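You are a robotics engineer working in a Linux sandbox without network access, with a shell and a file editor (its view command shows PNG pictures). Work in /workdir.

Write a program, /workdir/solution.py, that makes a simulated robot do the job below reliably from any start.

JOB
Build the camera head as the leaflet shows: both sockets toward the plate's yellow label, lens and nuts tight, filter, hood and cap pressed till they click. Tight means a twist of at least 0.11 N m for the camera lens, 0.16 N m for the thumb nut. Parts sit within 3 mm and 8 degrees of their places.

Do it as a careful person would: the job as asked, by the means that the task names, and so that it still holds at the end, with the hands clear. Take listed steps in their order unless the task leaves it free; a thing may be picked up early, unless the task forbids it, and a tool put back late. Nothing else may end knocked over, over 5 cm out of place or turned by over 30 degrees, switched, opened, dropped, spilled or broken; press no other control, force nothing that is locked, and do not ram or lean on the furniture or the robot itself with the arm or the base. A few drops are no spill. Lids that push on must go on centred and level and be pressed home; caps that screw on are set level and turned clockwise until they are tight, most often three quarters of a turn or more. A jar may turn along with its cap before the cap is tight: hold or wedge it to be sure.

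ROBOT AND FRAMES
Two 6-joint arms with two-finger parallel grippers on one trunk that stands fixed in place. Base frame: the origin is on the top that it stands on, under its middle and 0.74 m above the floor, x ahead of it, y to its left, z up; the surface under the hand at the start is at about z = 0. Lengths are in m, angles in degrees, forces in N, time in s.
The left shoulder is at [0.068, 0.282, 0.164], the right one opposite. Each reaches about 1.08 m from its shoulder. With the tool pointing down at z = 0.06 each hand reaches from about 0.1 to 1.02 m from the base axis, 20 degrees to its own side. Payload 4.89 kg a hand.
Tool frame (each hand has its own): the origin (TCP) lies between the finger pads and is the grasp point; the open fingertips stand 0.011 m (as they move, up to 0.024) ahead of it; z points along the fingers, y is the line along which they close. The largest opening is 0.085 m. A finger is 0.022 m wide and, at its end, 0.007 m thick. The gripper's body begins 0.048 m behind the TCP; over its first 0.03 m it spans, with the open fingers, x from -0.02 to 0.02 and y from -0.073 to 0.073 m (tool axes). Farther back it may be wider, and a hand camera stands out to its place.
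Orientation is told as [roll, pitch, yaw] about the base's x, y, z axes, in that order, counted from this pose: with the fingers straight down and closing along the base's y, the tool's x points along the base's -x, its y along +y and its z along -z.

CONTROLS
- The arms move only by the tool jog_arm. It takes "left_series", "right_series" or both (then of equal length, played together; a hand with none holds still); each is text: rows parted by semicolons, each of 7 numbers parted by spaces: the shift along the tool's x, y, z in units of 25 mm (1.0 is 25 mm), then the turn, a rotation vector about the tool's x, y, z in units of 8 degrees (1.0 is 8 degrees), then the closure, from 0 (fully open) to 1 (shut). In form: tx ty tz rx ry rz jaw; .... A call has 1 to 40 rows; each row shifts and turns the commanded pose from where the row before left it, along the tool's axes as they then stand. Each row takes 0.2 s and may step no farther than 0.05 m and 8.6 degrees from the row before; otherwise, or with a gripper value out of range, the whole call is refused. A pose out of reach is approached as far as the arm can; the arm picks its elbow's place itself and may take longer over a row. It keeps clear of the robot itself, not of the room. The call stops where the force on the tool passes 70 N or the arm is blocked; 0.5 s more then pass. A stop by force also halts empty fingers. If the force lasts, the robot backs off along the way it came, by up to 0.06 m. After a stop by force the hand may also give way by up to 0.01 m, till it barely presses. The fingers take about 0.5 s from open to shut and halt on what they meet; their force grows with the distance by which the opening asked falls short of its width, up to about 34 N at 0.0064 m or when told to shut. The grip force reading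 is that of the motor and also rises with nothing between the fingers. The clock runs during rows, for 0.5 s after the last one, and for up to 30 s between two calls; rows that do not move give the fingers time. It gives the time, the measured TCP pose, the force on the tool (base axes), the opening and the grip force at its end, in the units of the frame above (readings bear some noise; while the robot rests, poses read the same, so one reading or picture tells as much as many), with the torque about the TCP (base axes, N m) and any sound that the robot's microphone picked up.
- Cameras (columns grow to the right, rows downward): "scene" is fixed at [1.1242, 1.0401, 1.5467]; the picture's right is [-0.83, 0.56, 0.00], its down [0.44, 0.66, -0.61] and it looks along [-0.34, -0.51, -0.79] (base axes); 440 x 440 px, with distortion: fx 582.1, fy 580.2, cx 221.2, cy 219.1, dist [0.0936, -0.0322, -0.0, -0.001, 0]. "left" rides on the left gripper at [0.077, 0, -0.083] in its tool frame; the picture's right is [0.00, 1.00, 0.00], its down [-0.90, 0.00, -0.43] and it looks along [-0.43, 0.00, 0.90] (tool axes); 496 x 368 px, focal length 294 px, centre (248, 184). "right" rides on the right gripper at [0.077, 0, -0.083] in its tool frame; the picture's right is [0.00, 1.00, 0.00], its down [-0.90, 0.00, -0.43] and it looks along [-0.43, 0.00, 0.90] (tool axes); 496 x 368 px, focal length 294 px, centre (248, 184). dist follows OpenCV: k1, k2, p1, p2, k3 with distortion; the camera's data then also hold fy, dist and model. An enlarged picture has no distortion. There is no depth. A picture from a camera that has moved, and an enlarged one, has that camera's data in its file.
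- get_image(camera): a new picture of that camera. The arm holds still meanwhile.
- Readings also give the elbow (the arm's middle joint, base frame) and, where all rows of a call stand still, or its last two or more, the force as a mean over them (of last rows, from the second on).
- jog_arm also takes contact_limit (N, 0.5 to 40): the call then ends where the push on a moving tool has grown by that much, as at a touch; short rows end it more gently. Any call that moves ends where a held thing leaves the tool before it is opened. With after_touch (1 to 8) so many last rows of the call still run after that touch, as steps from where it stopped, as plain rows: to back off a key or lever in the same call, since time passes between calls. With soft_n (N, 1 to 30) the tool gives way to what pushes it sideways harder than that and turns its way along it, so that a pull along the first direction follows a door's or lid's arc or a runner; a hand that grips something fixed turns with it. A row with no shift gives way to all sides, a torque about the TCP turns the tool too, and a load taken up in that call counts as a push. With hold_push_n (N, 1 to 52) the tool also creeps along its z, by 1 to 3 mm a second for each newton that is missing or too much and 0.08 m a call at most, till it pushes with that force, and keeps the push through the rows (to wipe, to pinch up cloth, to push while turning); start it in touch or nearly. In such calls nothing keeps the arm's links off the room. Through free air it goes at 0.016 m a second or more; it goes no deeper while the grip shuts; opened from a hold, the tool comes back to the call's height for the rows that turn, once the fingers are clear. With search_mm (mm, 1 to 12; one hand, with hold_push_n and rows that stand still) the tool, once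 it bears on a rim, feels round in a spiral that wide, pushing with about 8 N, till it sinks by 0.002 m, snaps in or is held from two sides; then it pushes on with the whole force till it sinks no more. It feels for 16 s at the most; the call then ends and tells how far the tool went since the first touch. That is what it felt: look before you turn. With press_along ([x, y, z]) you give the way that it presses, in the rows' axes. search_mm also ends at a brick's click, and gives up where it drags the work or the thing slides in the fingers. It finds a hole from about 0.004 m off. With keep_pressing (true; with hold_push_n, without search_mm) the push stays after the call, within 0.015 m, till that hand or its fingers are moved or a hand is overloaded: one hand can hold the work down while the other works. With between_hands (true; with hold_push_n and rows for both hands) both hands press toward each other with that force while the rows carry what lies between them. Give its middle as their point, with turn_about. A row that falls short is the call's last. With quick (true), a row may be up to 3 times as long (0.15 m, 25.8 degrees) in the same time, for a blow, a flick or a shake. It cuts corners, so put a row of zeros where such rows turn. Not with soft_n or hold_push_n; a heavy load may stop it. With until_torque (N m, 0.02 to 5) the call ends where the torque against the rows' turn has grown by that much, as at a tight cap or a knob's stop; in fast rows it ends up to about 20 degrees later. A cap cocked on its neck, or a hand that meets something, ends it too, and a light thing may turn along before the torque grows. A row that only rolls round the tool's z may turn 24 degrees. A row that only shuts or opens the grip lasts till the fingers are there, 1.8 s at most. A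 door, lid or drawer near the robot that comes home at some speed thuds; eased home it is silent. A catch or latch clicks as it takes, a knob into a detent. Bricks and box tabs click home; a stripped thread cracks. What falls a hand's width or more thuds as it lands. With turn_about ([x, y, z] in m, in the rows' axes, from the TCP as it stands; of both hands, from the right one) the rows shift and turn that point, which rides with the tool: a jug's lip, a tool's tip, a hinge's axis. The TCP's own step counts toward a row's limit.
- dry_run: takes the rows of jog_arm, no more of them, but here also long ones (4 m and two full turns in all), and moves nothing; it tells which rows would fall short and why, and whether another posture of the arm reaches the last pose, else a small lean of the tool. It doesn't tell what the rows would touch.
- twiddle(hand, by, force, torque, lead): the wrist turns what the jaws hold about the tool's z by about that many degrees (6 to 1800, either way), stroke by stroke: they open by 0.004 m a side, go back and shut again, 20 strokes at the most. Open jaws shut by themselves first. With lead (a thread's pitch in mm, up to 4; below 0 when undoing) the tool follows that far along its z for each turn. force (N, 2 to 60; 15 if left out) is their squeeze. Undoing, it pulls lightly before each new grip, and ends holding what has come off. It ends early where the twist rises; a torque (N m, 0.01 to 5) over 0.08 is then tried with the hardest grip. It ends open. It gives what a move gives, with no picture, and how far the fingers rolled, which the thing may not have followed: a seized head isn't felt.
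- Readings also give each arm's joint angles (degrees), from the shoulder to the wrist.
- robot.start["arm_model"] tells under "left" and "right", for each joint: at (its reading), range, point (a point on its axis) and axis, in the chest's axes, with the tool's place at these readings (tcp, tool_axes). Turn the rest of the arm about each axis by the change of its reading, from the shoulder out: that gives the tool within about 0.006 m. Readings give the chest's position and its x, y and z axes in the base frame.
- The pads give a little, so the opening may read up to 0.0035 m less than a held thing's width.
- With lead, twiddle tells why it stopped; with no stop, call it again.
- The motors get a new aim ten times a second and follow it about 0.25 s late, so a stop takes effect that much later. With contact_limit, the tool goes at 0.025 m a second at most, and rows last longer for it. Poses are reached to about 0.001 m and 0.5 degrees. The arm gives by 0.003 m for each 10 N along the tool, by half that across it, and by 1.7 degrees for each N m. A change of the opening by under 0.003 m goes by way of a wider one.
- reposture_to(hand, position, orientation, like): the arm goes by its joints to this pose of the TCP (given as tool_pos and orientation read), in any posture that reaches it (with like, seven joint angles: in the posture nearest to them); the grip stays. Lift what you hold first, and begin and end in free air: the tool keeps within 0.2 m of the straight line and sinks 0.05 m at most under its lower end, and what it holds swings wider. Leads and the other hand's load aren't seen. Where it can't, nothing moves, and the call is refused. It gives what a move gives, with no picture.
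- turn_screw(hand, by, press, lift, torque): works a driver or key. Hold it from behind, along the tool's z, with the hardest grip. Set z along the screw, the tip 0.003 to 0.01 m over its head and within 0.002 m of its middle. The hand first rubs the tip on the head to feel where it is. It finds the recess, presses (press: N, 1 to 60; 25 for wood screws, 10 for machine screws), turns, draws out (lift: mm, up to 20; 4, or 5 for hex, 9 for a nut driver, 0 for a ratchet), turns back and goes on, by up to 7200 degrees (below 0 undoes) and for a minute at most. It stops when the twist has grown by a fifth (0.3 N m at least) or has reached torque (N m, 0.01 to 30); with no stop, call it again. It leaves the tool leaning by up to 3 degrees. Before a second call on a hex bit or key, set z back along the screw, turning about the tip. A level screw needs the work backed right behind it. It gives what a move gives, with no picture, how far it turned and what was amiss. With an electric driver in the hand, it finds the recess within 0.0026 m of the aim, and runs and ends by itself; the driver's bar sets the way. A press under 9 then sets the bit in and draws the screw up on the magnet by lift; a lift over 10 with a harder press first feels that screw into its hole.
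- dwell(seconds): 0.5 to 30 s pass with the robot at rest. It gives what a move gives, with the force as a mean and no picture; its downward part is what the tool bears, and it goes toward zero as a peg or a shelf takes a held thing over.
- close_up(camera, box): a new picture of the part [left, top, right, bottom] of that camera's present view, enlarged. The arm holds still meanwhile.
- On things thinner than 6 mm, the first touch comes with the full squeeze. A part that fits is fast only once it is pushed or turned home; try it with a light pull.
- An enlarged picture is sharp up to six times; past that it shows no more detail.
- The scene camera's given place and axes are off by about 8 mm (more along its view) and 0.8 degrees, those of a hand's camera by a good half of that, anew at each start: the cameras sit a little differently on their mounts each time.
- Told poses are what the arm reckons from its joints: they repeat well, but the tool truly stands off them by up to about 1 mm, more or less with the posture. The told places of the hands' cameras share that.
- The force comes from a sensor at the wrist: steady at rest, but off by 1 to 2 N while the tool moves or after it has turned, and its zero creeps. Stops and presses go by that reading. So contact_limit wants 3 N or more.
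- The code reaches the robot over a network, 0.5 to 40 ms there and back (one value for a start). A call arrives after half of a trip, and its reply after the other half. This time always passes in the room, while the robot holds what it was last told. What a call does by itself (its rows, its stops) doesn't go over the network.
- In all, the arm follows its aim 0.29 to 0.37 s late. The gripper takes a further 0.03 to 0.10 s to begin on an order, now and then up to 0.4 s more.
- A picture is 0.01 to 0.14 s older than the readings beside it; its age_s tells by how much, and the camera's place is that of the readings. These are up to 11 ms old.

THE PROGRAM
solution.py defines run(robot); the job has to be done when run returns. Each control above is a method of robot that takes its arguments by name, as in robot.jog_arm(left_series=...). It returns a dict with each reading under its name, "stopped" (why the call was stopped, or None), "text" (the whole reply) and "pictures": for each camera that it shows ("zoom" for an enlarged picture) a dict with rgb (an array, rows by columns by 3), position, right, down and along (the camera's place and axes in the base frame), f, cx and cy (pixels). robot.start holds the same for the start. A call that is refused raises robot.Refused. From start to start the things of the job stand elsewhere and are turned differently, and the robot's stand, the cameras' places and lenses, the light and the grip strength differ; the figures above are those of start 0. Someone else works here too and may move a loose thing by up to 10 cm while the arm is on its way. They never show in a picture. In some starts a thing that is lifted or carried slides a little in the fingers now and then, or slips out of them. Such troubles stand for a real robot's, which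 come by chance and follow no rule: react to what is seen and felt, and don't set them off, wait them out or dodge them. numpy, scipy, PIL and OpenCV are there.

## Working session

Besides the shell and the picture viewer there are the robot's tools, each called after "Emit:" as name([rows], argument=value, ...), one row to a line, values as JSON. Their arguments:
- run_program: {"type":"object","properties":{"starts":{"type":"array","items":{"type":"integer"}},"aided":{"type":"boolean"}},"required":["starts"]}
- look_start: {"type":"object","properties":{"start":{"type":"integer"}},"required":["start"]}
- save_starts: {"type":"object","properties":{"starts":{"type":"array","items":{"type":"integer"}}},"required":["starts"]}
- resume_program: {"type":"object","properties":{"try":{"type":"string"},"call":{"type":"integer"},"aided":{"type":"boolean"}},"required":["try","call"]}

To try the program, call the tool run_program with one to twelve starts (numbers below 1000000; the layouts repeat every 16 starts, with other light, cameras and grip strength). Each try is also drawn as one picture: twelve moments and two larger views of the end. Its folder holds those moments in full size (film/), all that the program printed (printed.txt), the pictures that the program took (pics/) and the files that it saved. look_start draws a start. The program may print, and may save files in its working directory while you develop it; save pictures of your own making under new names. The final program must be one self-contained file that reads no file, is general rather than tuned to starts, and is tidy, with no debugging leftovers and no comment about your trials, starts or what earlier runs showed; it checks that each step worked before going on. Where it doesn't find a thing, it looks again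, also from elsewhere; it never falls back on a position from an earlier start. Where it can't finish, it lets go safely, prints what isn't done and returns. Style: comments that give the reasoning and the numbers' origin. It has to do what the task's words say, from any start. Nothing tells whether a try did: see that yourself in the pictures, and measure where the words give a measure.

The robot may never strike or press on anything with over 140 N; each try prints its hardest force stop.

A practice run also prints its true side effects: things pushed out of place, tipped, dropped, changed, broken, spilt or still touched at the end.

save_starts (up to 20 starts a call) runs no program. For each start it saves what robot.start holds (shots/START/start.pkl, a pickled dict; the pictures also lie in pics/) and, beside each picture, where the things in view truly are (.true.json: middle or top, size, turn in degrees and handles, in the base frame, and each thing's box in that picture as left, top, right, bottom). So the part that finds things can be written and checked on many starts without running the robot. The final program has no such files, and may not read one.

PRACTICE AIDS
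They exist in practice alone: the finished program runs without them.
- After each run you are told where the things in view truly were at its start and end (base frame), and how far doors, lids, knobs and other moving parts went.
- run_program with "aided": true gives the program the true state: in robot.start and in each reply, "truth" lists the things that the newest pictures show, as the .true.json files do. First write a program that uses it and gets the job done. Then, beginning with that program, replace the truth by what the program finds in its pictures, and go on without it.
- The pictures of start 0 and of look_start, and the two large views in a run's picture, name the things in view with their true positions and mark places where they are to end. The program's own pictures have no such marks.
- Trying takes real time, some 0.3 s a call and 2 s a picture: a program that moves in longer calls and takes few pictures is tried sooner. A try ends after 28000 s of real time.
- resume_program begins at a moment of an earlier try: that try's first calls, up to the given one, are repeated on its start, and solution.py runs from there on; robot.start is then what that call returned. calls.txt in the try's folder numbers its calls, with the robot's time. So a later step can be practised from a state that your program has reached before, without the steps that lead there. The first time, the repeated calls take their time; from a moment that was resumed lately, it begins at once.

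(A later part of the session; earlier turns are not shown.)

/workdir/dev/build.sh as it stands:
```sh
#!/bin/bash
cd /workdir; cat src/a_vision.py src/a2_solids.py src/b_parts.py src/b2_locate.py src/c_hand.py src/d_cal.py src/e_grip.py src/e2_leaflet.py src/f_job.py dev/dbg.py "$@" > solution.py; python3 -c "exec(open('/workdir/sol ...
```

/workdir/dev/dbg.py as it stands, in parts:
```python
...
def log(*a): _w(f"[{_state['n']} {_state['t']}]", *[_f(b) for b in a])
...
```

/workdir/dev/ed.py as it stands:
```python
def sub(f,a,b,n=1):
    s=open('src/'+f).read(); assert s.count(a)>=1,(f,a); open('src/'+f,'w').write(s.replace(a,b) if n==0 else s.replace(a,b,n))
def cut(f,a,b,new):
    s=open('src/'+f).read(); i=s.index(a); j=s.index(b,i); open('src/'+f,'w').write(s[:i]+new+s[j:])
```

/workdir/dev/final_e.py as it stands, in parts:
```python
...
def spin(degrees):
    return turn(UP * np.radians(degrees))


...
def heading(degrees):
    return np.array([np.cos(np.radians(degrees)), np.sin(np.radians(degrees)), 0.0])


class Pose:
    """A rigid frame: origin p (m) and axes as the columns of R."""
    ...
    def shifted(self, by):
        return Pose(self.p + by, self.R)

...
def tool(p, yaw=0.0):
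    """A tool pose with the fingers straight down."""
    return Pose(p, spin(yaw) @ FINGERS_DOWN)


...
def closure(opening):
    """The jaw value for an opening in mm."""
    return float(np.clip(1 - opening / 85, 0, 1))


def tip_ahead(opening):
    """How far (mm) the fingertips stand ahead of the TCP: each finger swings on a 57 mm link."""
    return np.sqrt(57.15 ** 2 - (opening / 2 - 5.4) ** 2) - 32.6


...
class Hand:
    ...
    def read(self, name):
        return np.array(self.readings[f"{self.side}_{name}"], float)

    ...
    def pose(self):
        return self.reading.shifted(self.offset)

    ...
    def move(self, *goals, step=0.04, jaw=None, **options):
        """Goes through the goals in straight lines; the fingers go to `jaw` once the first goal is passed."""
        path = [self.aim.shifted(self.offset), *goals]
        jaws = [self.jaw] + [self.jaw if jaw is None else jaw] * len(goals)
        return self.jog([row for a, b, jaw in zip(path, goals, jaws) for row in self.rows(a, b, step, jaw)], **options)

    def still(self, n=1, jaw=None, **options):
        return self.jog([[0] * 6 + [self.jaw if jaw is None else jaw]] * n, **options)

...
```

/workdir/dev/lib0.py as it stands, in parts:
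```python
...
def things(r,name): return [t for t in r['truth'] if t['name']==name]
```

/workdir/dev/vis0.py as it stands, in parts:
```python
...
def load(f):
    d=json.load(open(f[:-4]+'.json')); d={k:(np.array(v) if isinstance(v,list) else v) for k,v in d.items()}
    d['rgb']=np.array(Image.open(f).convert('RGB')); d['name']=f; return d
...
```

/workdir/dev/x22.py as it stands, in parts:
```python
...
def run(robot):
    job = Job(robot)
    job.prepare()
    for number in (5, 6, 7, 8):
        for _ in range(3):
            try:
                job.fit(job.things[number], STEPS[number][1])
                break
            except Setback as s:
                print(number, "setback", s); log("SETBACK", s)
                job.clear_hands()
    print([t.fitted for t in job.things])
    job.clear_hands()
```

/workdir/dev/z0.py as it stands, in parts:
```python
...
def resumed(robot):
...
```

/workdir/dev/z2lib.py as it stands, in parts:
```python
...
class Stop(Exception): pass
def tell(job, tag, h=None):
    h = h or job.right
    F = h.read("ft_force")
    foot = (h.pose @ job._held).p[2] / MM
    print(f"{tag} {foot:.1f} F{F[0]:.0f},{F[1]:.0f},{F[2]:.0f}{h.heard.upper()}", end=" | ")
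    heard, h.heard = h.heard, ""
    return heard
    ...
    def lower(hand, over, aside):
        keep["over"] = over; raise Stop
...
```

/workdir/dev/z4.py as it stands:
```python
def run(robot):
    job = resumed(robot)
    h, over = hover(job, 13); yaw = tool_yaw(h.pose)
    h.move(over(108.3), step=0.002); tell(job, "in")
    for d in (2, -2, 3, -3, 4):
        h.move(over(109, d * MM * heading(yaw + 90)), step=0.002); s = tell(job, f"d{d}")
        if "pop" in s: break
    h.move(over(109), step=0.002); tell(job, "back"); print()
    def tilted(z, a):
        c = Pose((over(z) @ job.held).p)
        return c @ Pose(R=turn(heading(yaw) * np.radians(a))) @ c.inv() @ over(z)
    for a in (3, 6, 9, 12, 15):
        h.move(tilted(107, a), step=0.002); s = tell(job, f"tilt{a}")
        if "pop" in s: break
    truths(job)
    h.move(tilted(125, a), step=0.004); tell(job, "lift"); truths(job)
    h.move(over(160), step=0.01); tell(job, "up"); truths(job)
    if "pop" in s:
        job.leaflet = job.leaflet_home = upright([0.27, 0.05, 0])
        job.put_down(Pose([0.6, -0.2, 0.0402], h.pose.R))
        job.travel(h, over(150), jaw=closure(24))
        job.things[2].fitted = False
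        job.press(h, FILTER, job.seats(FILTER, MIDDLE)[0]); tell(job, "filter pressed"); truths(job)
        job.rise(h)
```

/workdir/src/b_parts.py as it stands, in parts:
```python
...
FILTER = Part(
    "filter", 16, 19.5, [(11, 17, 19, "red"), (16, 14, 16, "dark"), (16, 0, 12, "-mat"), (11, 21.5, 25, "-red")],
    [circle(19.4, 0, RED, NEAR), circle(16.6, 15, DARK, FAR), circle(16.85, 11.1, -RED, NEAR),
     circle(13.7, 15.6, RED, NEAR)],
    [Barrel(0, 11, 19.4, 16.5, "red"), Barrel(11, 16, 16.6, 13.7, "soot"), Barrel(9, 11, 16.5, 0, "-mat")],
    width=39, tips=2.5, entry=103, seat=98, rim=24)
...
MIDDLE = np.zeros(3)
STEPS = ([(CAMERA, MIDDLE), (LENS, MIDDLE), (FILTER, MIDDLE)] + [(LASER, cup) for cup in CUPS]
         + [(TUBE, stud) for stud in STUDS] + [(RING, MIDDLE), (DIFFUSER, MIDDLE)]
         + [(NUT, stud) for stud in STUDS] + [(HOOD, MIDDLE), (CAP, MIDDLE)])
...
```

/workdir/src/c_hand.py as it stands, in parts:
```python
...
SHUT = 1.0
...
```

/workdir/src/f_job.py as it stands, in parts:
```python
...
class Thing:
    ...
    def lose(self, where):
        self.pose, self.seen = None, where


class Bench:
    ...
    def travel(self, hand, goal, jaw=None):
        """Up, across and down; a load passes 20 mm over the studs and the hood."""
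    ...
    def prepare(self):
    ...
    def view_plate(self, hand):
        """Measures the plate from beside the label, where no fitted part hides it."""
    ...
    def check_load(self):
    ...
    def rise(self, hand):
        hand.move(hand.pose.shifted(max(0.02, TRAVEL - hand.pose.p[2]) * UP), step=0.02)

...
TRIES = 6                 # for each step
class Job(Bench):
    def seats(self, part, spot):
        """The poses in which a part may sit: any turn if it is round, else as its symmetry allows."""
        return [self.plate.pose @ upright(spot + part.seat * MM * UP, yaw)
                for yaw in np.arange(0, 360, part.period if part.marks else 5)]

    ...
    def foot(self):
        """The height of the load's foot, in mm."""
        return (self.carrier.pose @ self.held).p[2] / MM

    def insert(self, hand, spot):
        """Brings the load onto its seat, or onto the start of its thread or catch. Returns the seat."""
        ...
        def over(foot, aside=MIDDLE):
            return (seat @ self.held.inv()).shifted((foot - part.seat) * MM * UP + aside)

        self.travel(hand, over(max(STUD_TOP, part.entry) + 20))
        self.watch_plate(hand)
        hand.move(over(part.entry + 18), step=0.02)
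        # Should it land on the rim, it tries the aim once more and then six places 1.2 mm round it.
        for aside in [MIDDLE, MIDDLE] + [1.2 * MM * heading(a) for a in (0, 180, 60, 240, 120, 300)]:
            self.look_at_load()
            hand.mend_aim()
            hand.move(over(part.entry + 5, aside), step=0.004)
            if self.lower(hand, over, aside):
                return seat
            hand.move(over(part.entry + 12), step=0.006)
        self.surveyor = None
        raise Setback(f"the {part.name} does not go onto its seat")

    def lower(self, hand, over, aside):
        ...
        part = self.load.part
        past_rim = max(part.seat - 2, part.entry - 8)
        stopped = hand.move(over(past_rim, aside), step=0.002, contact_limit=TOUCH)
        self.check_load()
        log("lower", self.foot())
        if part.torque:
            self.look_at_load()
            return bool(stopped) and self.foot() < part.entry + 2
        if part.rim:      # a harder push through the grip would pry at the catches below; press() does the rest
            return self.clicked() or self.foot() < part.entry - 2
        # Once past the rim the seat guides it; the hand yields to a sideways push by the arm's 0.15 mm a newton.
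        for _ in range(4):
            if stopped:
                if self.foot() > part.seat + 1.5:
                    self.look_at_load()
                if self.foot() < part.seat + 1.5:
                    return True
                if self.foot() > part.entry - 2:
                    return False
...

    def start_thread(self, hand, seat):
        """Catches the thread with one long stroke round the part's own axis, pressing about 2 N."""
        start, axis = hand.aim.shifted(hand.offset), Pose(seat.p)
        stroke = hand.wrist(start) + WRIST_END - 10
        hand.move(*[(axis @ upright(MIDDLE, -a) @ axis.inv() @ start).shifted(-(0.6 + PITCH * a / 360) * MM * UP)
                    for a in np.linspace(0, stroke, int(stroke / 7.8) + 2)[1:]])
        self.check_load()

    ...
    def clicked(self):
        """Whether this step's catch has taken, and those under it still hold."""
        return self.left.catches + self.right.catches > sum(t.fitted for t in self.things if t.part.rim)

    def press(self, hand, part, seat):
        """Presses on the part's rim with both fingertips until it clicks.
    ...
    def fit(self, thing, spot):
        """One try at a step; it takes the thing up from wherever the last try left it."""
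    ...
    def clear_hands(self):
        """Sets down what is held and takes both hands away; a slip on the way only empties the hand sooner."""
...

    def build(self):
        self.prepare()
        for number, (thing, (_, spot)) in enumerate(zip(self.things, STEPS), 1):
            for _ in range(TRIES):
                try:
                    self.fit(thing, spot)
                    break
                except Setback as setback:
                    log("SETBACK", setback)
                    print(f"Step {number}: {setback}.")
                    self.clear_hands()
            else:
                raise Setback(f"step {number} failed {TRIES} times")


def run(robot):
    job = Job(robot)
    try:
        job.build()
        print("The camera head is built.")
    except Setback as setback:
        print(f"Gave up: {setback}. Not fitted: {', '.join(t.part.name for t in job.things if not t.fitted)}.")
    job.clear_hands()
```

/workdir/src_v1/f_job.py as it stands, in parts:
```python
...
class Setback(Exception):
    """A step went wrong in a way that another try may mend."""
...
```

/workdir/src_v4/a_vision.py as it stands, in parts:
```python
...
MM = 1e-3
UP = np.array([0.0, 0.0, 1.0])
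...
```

Emit:
resume_program(try="051_start654", call=402, aided=true)

```text
start 654: the program crashed; ended at 1245 s after 11 calls; force stops 0; side effects: none; picture: runs/055_start654/film.png
truly, at the start (base frame, m): head plate middle [0.512, 0.097, 0.065], turned 81.0 degrees; inspection camera middle [0.484, -0.042, 0.024], turned 99.0 degrees; line laser middle [0.57, 0.227, 0.023], turned 114.0 degrees; line laser middle [0.516, 0.238, 0.023], turned 60.0 degrees; spacer tube middle [0.4, -0.225, 0.05], turned 90.0 degrees; spacer tube middle [0.4, -0.17, 0.05], turned 90.0 degrees; spacer tube middle [0.4, -0.115, 0.05], turned 90.0 degrees; ring light middle [0.413, 0.318, 0.009], turned 91.0 degrees; diffuser ring middle [0.41, 0.508, 0.005], turned 108.0 degrees; camera lens middle [0.493, -0.128, 0.023], turned 101.0 degrees; lens filter middle [0.477, -0.227, 0.008], turned 91.0 degrees; lens hood middle [0.632, -0.233, 0.016], turned 115.0 degrees; lens cap middle [0.604, -0.127, 0.006], turned 71.0 degrees; thumb nut middle [0.539, 0.4, 0.007], turned 60.0 degrees; thumb nut middle [0.65, 0.322, 0.007], turned 93.0 degrees; thumb nut middle [0.587, 0.35, 0.007], turned 91.0 degrees
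truly, at the end (base frame, m): head plate middle [0.512, 0.096, 0.065], turned 76.0 degrees; inspection camera middle [0.519, 0.094, 0.038], turned 76.0 degrees; line laser middle [0.468, 0.051, 0.037], turned -109.0 degrees; line laser middle [0.494, 0.157, 0.037], turned -119.0 degrees; spacer tube middle [0.451, 0.111, 0.055], turned 166.0 degrees; spacer tube middle [0.53, 0.036, 0.055], turned 94.0 degrees; spacer tube middle [0.556, 0.141, 0.055], turned 101.0 degrees; ring light middle [0.513, 0.096, 0.106], turned 76.0 degrees; diffuser ring middle [0.515, 0.087, 0.119], turned -164.0 degrees; camera lens middle [0.512, 0.096, 0.081], turned -133.0 degrees; lens filter middle [0.512, 0.096, 0.106], turned 122.0 degrees; lens hood middle [0.632, -0.234, 0.016], turned 137.0 degrees; lens cap middle [0.604, -0.127, 0.006], turned 71.0 degrees; thumb nut middle [0.555, 0.142, 0.131], turned -7.0 degrees; thumb nut middle [0.529, 0.036, 0.131], turned 28.0 degrees; thumb nut middle [0.451, 0.111, 0.131], turned 24.0 degrees
Traceback (most recent call last):
  File "solution.py", line 2013, in run
    h, over = hover(job, 13); yaw = tool_yaw(h.pose)
              ~~~~~^^^^^^^^^
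  File "solution.py", line 2006, in hover
    try: job.fit(job.things[n], STEPS[n][1])
         ~~~~~~~^^^^^^^^^^^^^^^^^^^^^^^^^^^^
  File "solution.py", line 1865, in fit
    pose = self.insert(hand, spot)
  File "solution.py", line 1746, in insert
    self.travel(hand, over(max(STUD_TOP, part.entry) + 20))
    ~~~~~~~~~~~^^^^^^^^^^^^^^^^^^^^^^^^^^^^^^^^^^^^^^^^^^^^
  File "solution.py", line 1287, in travel
    self.check_load()
    ~~~~~~~~~~~~~~~^^
  File "solution.py", line 1600, in check_load
    raise Setback(f"the {thing.part.name} slipped out of the fingers")
<run_path>.Setback: the hood slipped out of the fingers
```

```bash
cd /workdir && cat > /tmp/e.py <<'EOF'
import sys; sys.path.insert(0,'dev')
from ed import *
sub('f_job.py','''            if self.lower(hand, over, aside):
''','''            if (self.ease_on if part.rim else self.lower)(hand, over, aside):
''')
sub('f_job.py','''        if part.rim:      # a harder push through the grip would pry at the catches below; press() does the rest
            return self.clicked() or self.foot() < part.entry - 2
''','')
sub('f_job.py','''    def start_thread(self, hand, seat):''','''    def ease_on(self, hand, over, aside):
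        """Lowers a load that clicks on to just past the rim; tells whether it got there.

        It is to be let go before it clicks: after that, 2 mm of the hand's sway undo the catches under it.
        """
        entry = self.load.part.entry
        hand.move(over(entry + 2, aside), step=0.002)
        free = hand.read("ft_force")[2]
        for depth in (1, 2.7):      # on the rim the force grows by 2 N a millimetre; in free air it scatters by 1 N
            hand.move(over(entry - depth, aside), step=0.002)
            self.check_load()
            log("ease", depth, self.foot(), hand.read("ft_force")[2] - free)
            if hand.read("ft_force")[2] - free > 2.2:
                return False
        return True

    def start_thread(self, hand, seat):''')
s=open('dev/z2lib.py').read()
s=s.replace('''    try: job.fit(job.things[n], STEPS[n][1])
    except Stop: pass
    del job.lower''','''    job.ease_on = lower
    for _ in range(4):
        try: job.fit(job.things[n], STEPS[n][1])
        except Stop: break
        except Setback as s: print(s); job.clear_hands()
    del job.lower, job.ease_on''')
open('dev/z2lib.py','w').write(s)
EOF
python3 /tmp/e.py; dev/build.sh dev/z0.py dev/z2lib.py dev/z4.py
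```

```text
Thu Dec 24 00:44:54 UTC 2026
```

Emit:
resume_program(try="051_start654", call=402, aided=true)

```text
start 654: the program ran to its end; ended at 1260 s after 27 calls; force stops 0; side effects: ch hood is still touched; picture: runs/056_start654/film.png
truly, at the start (base frame, m): head plate middle [0.512, 0.097, 0.065], turned 81.0 degrees; inspection camera middle [0.484, -0.042, 0.024], turned 99.0 degrees; line laser middle [0.57, 0.227, 0.023], turned 114.0 degrees; line laser middle [0.516, 0.238, 0.023], turned 60.0 degrees; spacer tube middle [0.4, -0.225, 0.05], turned 90.0 degrees; spacer tube middle [0.4, -0.17, 0.05], turned 90.0 degrees; spacer tube middle [0.4, -0.115, 0.05], turned 90.0 degrees; ring light middle [0.413, 0.318, 0.009], turned 91.0 degrees; diffuser ring middle [0.41, 0.508, 0.005], turned 108.0 degrees; camera lens middle [0.493, -0.128, 0.023], turned 101.0 degrees; lens filter middle [0.477, -0.227, 0.008], turned 91.0 degrees; lens hood middle [0.632, -0.233, 0.016], turned 115.0 degrees; lens cap middle [0.604, -0.127, 0.006], turned 71.0 degrees; thumb nut middle [0.539, 0.4, 0.007], turned 60.0 degrees; thumb nut middle [0.65, 0.322, 0.007], turned 93.0 degrees; thumb nut middle [0.587, 0.35, 0.007], turned 91.0 degrees
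truly, at the end (base frame, m): head plate middle [0.512, 0.096, 0.065], turned 76.0 degrees; inspection camera middle [0.518, 0.094, 0.038], turned 76.0 degrees; line laser middle [0.468, 0.051, 0.037], turned -109.0 degrees; line laser middle [0.494, 0.157, 0.037], turned -119.0 degrees; spacer tube middle [0.451, 0.111, 0.055], turned 166.0 degrees; spacer tube middle [0.53, 0.036, 0.055], turned 94.0 degrees; spacer tube middle [0.556, 0.141, 0.055], turned 101.0 degrees; ring light middle [0.513, 0.096, 0.106], turned 76.0 degrees; diffuser ring middle [0.515, 0.087, 0.119], turned -164.0 degrees; camera lens middle [0.511, 0.096, 0.081], turned -133.0 degrees; lens filter middle [0.512, 0.096, 0.158], turned 122.0 degrees; lens hood middle [0.512, 0.096, 0.177], turned 146.0 degrees; lens cap middle [0.604, -0.127, 0.006], turned 71.0 degrees; thumb nut middle [0.555, 0.142, 0.131], turned -7.0 degrees; thumb nut middle [0.529, 0.036, 0.131], turned 28.0 degrees; thumb nut middle [0.451, 0.111, 0.131], turned 24.0 degrees
in 109.1 F-0,2,3 SNAP | d2 109.5 F3,2,2 | d-2 109.4 F-0,1,2 POP | back 108.9 F0,1,2 | 
tilt3 109.3 F1,0,6 | tilt6 109.9 F1,0,9 | tilt9 110.6 F2,-1,9 | tilt12 111.1 F4,1,10 | tilt15 111.6 F3,0,12 | 
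   T a lens:[511.0, 96.0, 81.0]/0 filter:[514.0, 96.0, 109.0]/14 s hood:[519.0, 95.0, 127.0]/14 ns cap:[604.0, -127.0, 6.0]/0
lift 125.3 F0,0,1 | 
   T a lens:[511.0, 96.0, 81.0]/0 filter:[512.0, 95.0, 122.0]/15 s hood:[517.0, 94.0, 141.0]/15 ns cap:[604.0, -127.0, 6.0]/0
up 160.5 F1,1,0 | 
   T a lens:[511.0, 96.0, 81.0]/0 filter:[512.0, 96.0, 158.0]/0 s hood:[512.0, 96.0, 177.0]/0 ns cap:[604.0, -127.0, 6.0]/0
```

```bash
cd /workdir && cat > /tmp/e.py <<'EOF'
import sys; sys.path.insert(0,'dev')
from ed import *
sub('f_job.py','for depth in (1, 2.7):','for depth in (1, 2.4):')
cut('f_job.py','''    def build(self):''','''

def run(robot):''','''    def due(self):
        """The index of the next step, or None. A step whose catch was heard to let go is due again."""
        caught = [t for t in self.things if t.fitted and t.part.rim]
        if caught and self.left.catches + self.right.catches < len(caught):
            caught[-1].fitted = False
            caught[-1].lose(caught[-1].pose.p)
        return next((n for n, thing in enumerate(self.things) if not thing.fitted), None)

    def build(self):
        tries = [0] * len(STEPS)
        while (n := self.due()) is not None:
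            if tries[n] == TRIES:
                raise Setback(f"step {n + 1} failed {TRIES} times")
            tries[n] += 1
            try:
                self.fit(self.things[n], STEPS[n][1])
            except Setback as setback:
                log("SETBACK", setback)
                print(f"Step {n + 1}: {setback}.")
                self.clear_hands()
''')
sub('f_job.py','''    try:
        job.build()''','''    try:
        job.prepare()
        job.build()''')
EOF
python3 /tmp/e.py; cat > dev/z5.py <<'EOF'
def run(robot):
    job = resumed(robot); h = job.right
    job.view_plate(h); job._held = Pose()
    seat = job.seats(FILTER, MIDDLE)[0]
    g = tool(seat.p + (12 + tip_ahead(34)) * MM * UP, 80)
    job.travel(h, g.shifted(0.05 * UP), jaw=closure(38))
    h.move(g, step=0.004); h.still(2, jaw=SHUT); tell(job, f"grip {h.opening}")
    for d in ((0, 2, 0), (0, -2, 0), (0, 3, 0), (0, -3, 0), (0, 0, 2), (0, 0, 4)):
        h.move(g.shifted(spin(80) @ d * MM), step=0.002)
        if "pop" in tell(job, str(d)): break
    h.move(g.shifted(1.5 * MM * UP)); h.still(jaw=closure(38)); tell(job, "open"); job.rise(h)
    print("catches", h.catches)
    job.build(); print("catches", h.catches, h.heard)
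EOF
dev/build.sh dev/z0.py dev/z2lib.py dev/z5.py
```

```text
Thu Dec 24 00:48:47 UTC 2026
```

Emit:
resume_program(try="051_start654", call=402)

```text
start 654: the program crashed; ended at 1301 s after 63 calls; force stops 0; side effects: ch hood is still touched; picture: runs/057_start654/film.png
truly, at the start (base frame, m): head plate middle [0.512, 0.097, 0.065], turned 81.0 degrees; inspection camera middle [0.484, -0.042, 0.024], turned 99.0 degrees; line laser middle [0.57, 0.227, 0.023], turned 114.0 degrees; line laser middle [0.516, 0.238, 0.023], turned 60.0 degrees; spacer tube middle [0.4, -0.225, 0.05], turned 90.0 degrees; spacer tube middle [0.4, -0.17, 0.05], turned 90.0 degrees; spacer tube middle [0.4, -0.115, 0.05], turned 90.0 degrees; ring light middle [0.413, 0.318, 0.009], turned 91.0 degrees; diffuser ring middle [0.41, 0.508, 0.005], turned 108.0 degrees; camera lens middle [0.493, -0.128, 0.023], turned 101.0 degrees; lens filter middle [0.477, -0.227, 0.008], turned 91.0 degrees; lens hood middle [0.632, -0.233, 0.016], turned 115.0 degrees; lens cap middle [0.604, -0.127, 0.006], turned 71.0 degrees; thumb nut middle [0.539, 0.4, 0.007], turned 60.0 degrees; thumb nut middle [0.65, 0.322, 0.007], turned 93.0 degrees; thumb nut middle [0.587, 0.35, 0.007], turned 91.0 degrees
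truly, at the end (base frame, m): head plate middle [0.512, 0.096, 0.065], turned 76.0 degrees; inspection camera middle [0.525, 0.089, 0.047], turned 61.0 degrees; line laser middle [0.469, 0.051, 0.037], turned -109.0 degrees; line laser middle [0.494, 0.157, 0.037], turned -119.0 degrees; spacer tube middle [0.451, 0.111, 0.055], turned 166.0 degrees; spacer tube middle [0.53, 0.036, 0.055], turned 94.0 degrees; spacer tube middle [0.556, 0.142, 0.055], turned 101.0 degrees; ring light middle [0.513, 0.096, 0.106], turned 76.0 degrees; diffuser ring middle [0.515, 0.087, 0.119], turned -164.0 degrees; camera lens middle [0.508, 0.09, 0.087], turned -148.0 degrees; lens filter middle [0.502, 0.088, 0.112], turned 107.0 degrees; lens hood middle [0.512, 0.095, 0.142], turned 148.0 degrees; lens cap middle [0.604, -0.127, 0.006], turned 71.0 degrees; thumb nut middle [0.555, 0.142, 0.131], turned -7.0 degrees; thumb nut middle [0.529, 0.036, 0.131], turned 28.0 degrees; thumb nut middle [0.451, 0.111, 0.131], turned 24.0 degrees
grip 0.0 140.9 F-1,-0,1 | (0, 2, 0) 133.2 F0,1,-0 | (0, -2, 0) 133.2 F-1,0,-0 | (0, 3, 0) 132.9 F1,-0,-0 | (0, -3, 0) 133.1 F-0,1,-0 | (0, 0, 2) 135.0 F1,1,-1 | (0, 0, 4) 137.0 F0,1,-1 | open 133.4 F0,0,-0 | catches 1
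Step 14: the hood does not go onto its seat.
Traceback (most recent call last):
  File "solution.py", line 1931, in build
    self.fit(self.things[n], STEPS[n][1])
    ~~~~~~~~^^^^^^^^^^^^^^^^^^^^^^^^^^^^^
  File "solution.py", line 1879, in fit
    pose = self.insert(hand, spot)
  File "solution.py", line 1758, in insert
    raise Setback(f"the {part.name} does not go onto its seat")
<run_path>.Setback: the hood does not go onto its seat

During handling of the above exception, another exception occurred:

Traceback (most recent call last):
  File "solution.py", line 2048, in run
    job.build(); print("catches", h.catches, h.heard)
    ~~~~~~~~~^^
  File "solution.py", line 1935, in build
    self.clear_hands()
    ~~~~~~~~~~~~~~~~^^
  File "solution.py", line 1909, in clear_hands
    self.unload()
    ~~~~~~~~~~~^^
  File "solution.py", line 1648, in unload
    room = self.room(hand, part, rest, self.held.inv(), hand.pose.p)
  File "solution.py", line 1617, in room
    uv = view.pixels(around)
         ^^^^^^^^^^^
AttributeError: 'NoneType' object has no attribute 'pixels'
```

```bash
cd /workdir; grep -E "ease|press|heard|sitting|SETBACK" $(ls -d runs/*_start654 | tail -1)/log.txt | cut -c1-130
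```

```text
[27 1267.1] ease 1 119.31 4.10
[32 1271.7] ease 1 118.94 6.20
[37 1276.3] ease 1 119.05 6.00
[42 1280.9] ease 1 118.49 6.40
[47 1285.5] ease 1 118.69 6.50
[52 1290.4] ease 1 119.15 6.00
[57 1294.9] ease 1 118.59 4.00
[62 1299.8] ease 1 119.07 4.80
[63 1301.0] SETBACK the hood does not go onto its seat
```

```bash
cd /workdir; cat > dev/z5.py <<'EOF'
def run(robot):
    job = resumed(robot); h = job.right
    job.view_plate(h); job._held = Pose()
    seat = job.seats(FILTER, MIDDLE)[0]
    g = tool(seat.p + (16 + tip_ahead(0)) * MM * UP + 0.018 * heading(170), 80)
    job.travel(h, g.shifted(0.05 * UP), jaw=SHUT)
    h.move(g.shifted(0.005 * UP), step=0.004, contact_limit=5)
    for d in (1, 3, 5, 7, 9, 11):
        h.move(g.shifted(-d * MM * UP), step=0.002, contact_limit=30)
        if "pop" in tell(job, str(d)): break
    h.move(g.shifted(0.02 * UP), step=0.01); tell(job, "off"); job.rise(h)
    print("catches", h.catches)
    job.build(); print("catches", h.catches, h.heard)
EOF
dev/build.sh dev/z0.py dev/z2lib.py dev/z5.py
```

```text
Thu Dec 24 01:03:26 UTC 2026
```

```bash
cd /workdir; ls; ls src dev; cat dev/final.sh dev/build.sh; wc -l src/*
```

```text
dev
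pics
runs
shots
solution.py
src
src_v1
src_v2
src_v3
src_v4
start0
dev:
build.sh
cam.pkl
dbg.py
det1.py
det2.py
det3.py
det4.py
drops.py
ed.py
final.sh
final_045.py
final_b.py
final_c.py
final_d.py
final_e.py
geo1.py
geo2.py
geo3.py
geo4.py
geo5.py
geo6.py
geo7.py
geo8.py
ih1.py
layouts.py
leaf.pkl
leaves.py
lib0.py
loc.pkl
m.png
m1.png
m2.png
mont.py
nuts.pkl
off.py
pic.py
plate14.json
replay.py
seq.py
seqs.txt
shots.py
t1.py
t10.py
t11.py
t12.py
t13.py
t14.py
t15.py
t16.py
t17.py
t18.py
t19.py
t2.py
t20.py
t21.py
t22.py
t23.py
t24.py
t25.py
t26.py
t27.py
t28.py
t3.py
t30.py
t31.py
t32.py
t33.py
t34.py
t35.py
t36.py
t4.py
t5.py
t6.py
t7.py
t8.py
t9.py
vis0.py
x1.py
x10.py
x11.py
x12.py
x13.py
x14.py
x15.py
x16.py
x17.py
x18.py
x19.py
x2.py
x20.py
x21.py
x22.py
x3.py
x4.py
x5.py
x6.py
x7.py
x8.py
x9.py
xh.py
xlib.py
y1.py
y2.py
y3.py
y4.py
y5.py
y6.py
z0.py
z1.py
z2.py
z2lib.py
z3.py
z4.py
z5.py

src:
0_head.py
a2_solids.py
a_vision.py
b2_locate.py
b_parts.py
c_hand.py
d_cal.py
e2_leaflet.py
e_grip.py
f_job.py
#!/bin/bash
cd /workdir; cat src/0_head.py src/a_vision.py src/a2_solids.py src/b_parts.py src/b2_locate.py src/c_hand.py src/d_cal.py src/e_grip.py src/e2_leaflet.py src/f_job.py | grep -v '^ *log(' > solution.py; python3 -c "exec(open('/workdir/solution.py').read())"; date
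#!/bin/bash
cd /workdir; cat src/a_vision.py src/a2_solids.py src/b_parts.py src/b2_locate.py src/c_hand.py src/d_cal.py src/e_grip.py src/e2_leaflet.py src/f_job.py dev/dbg.py "$@" > solution.py; python3 -c "exec(open('/workdir/solution.py').read())"; date
    10 src/0_head.py
    66 src/a2_solids.py
   324 src/a_vision.py
   181 src/b2_locate.py
   179 src/b_parts.py
   194 src/c_hand.py
    49 src/d_cal.py
    46 src/e2_leaflet.py
   150 src/e_grip.py
   757 src/f_job.py
  1956 total
```

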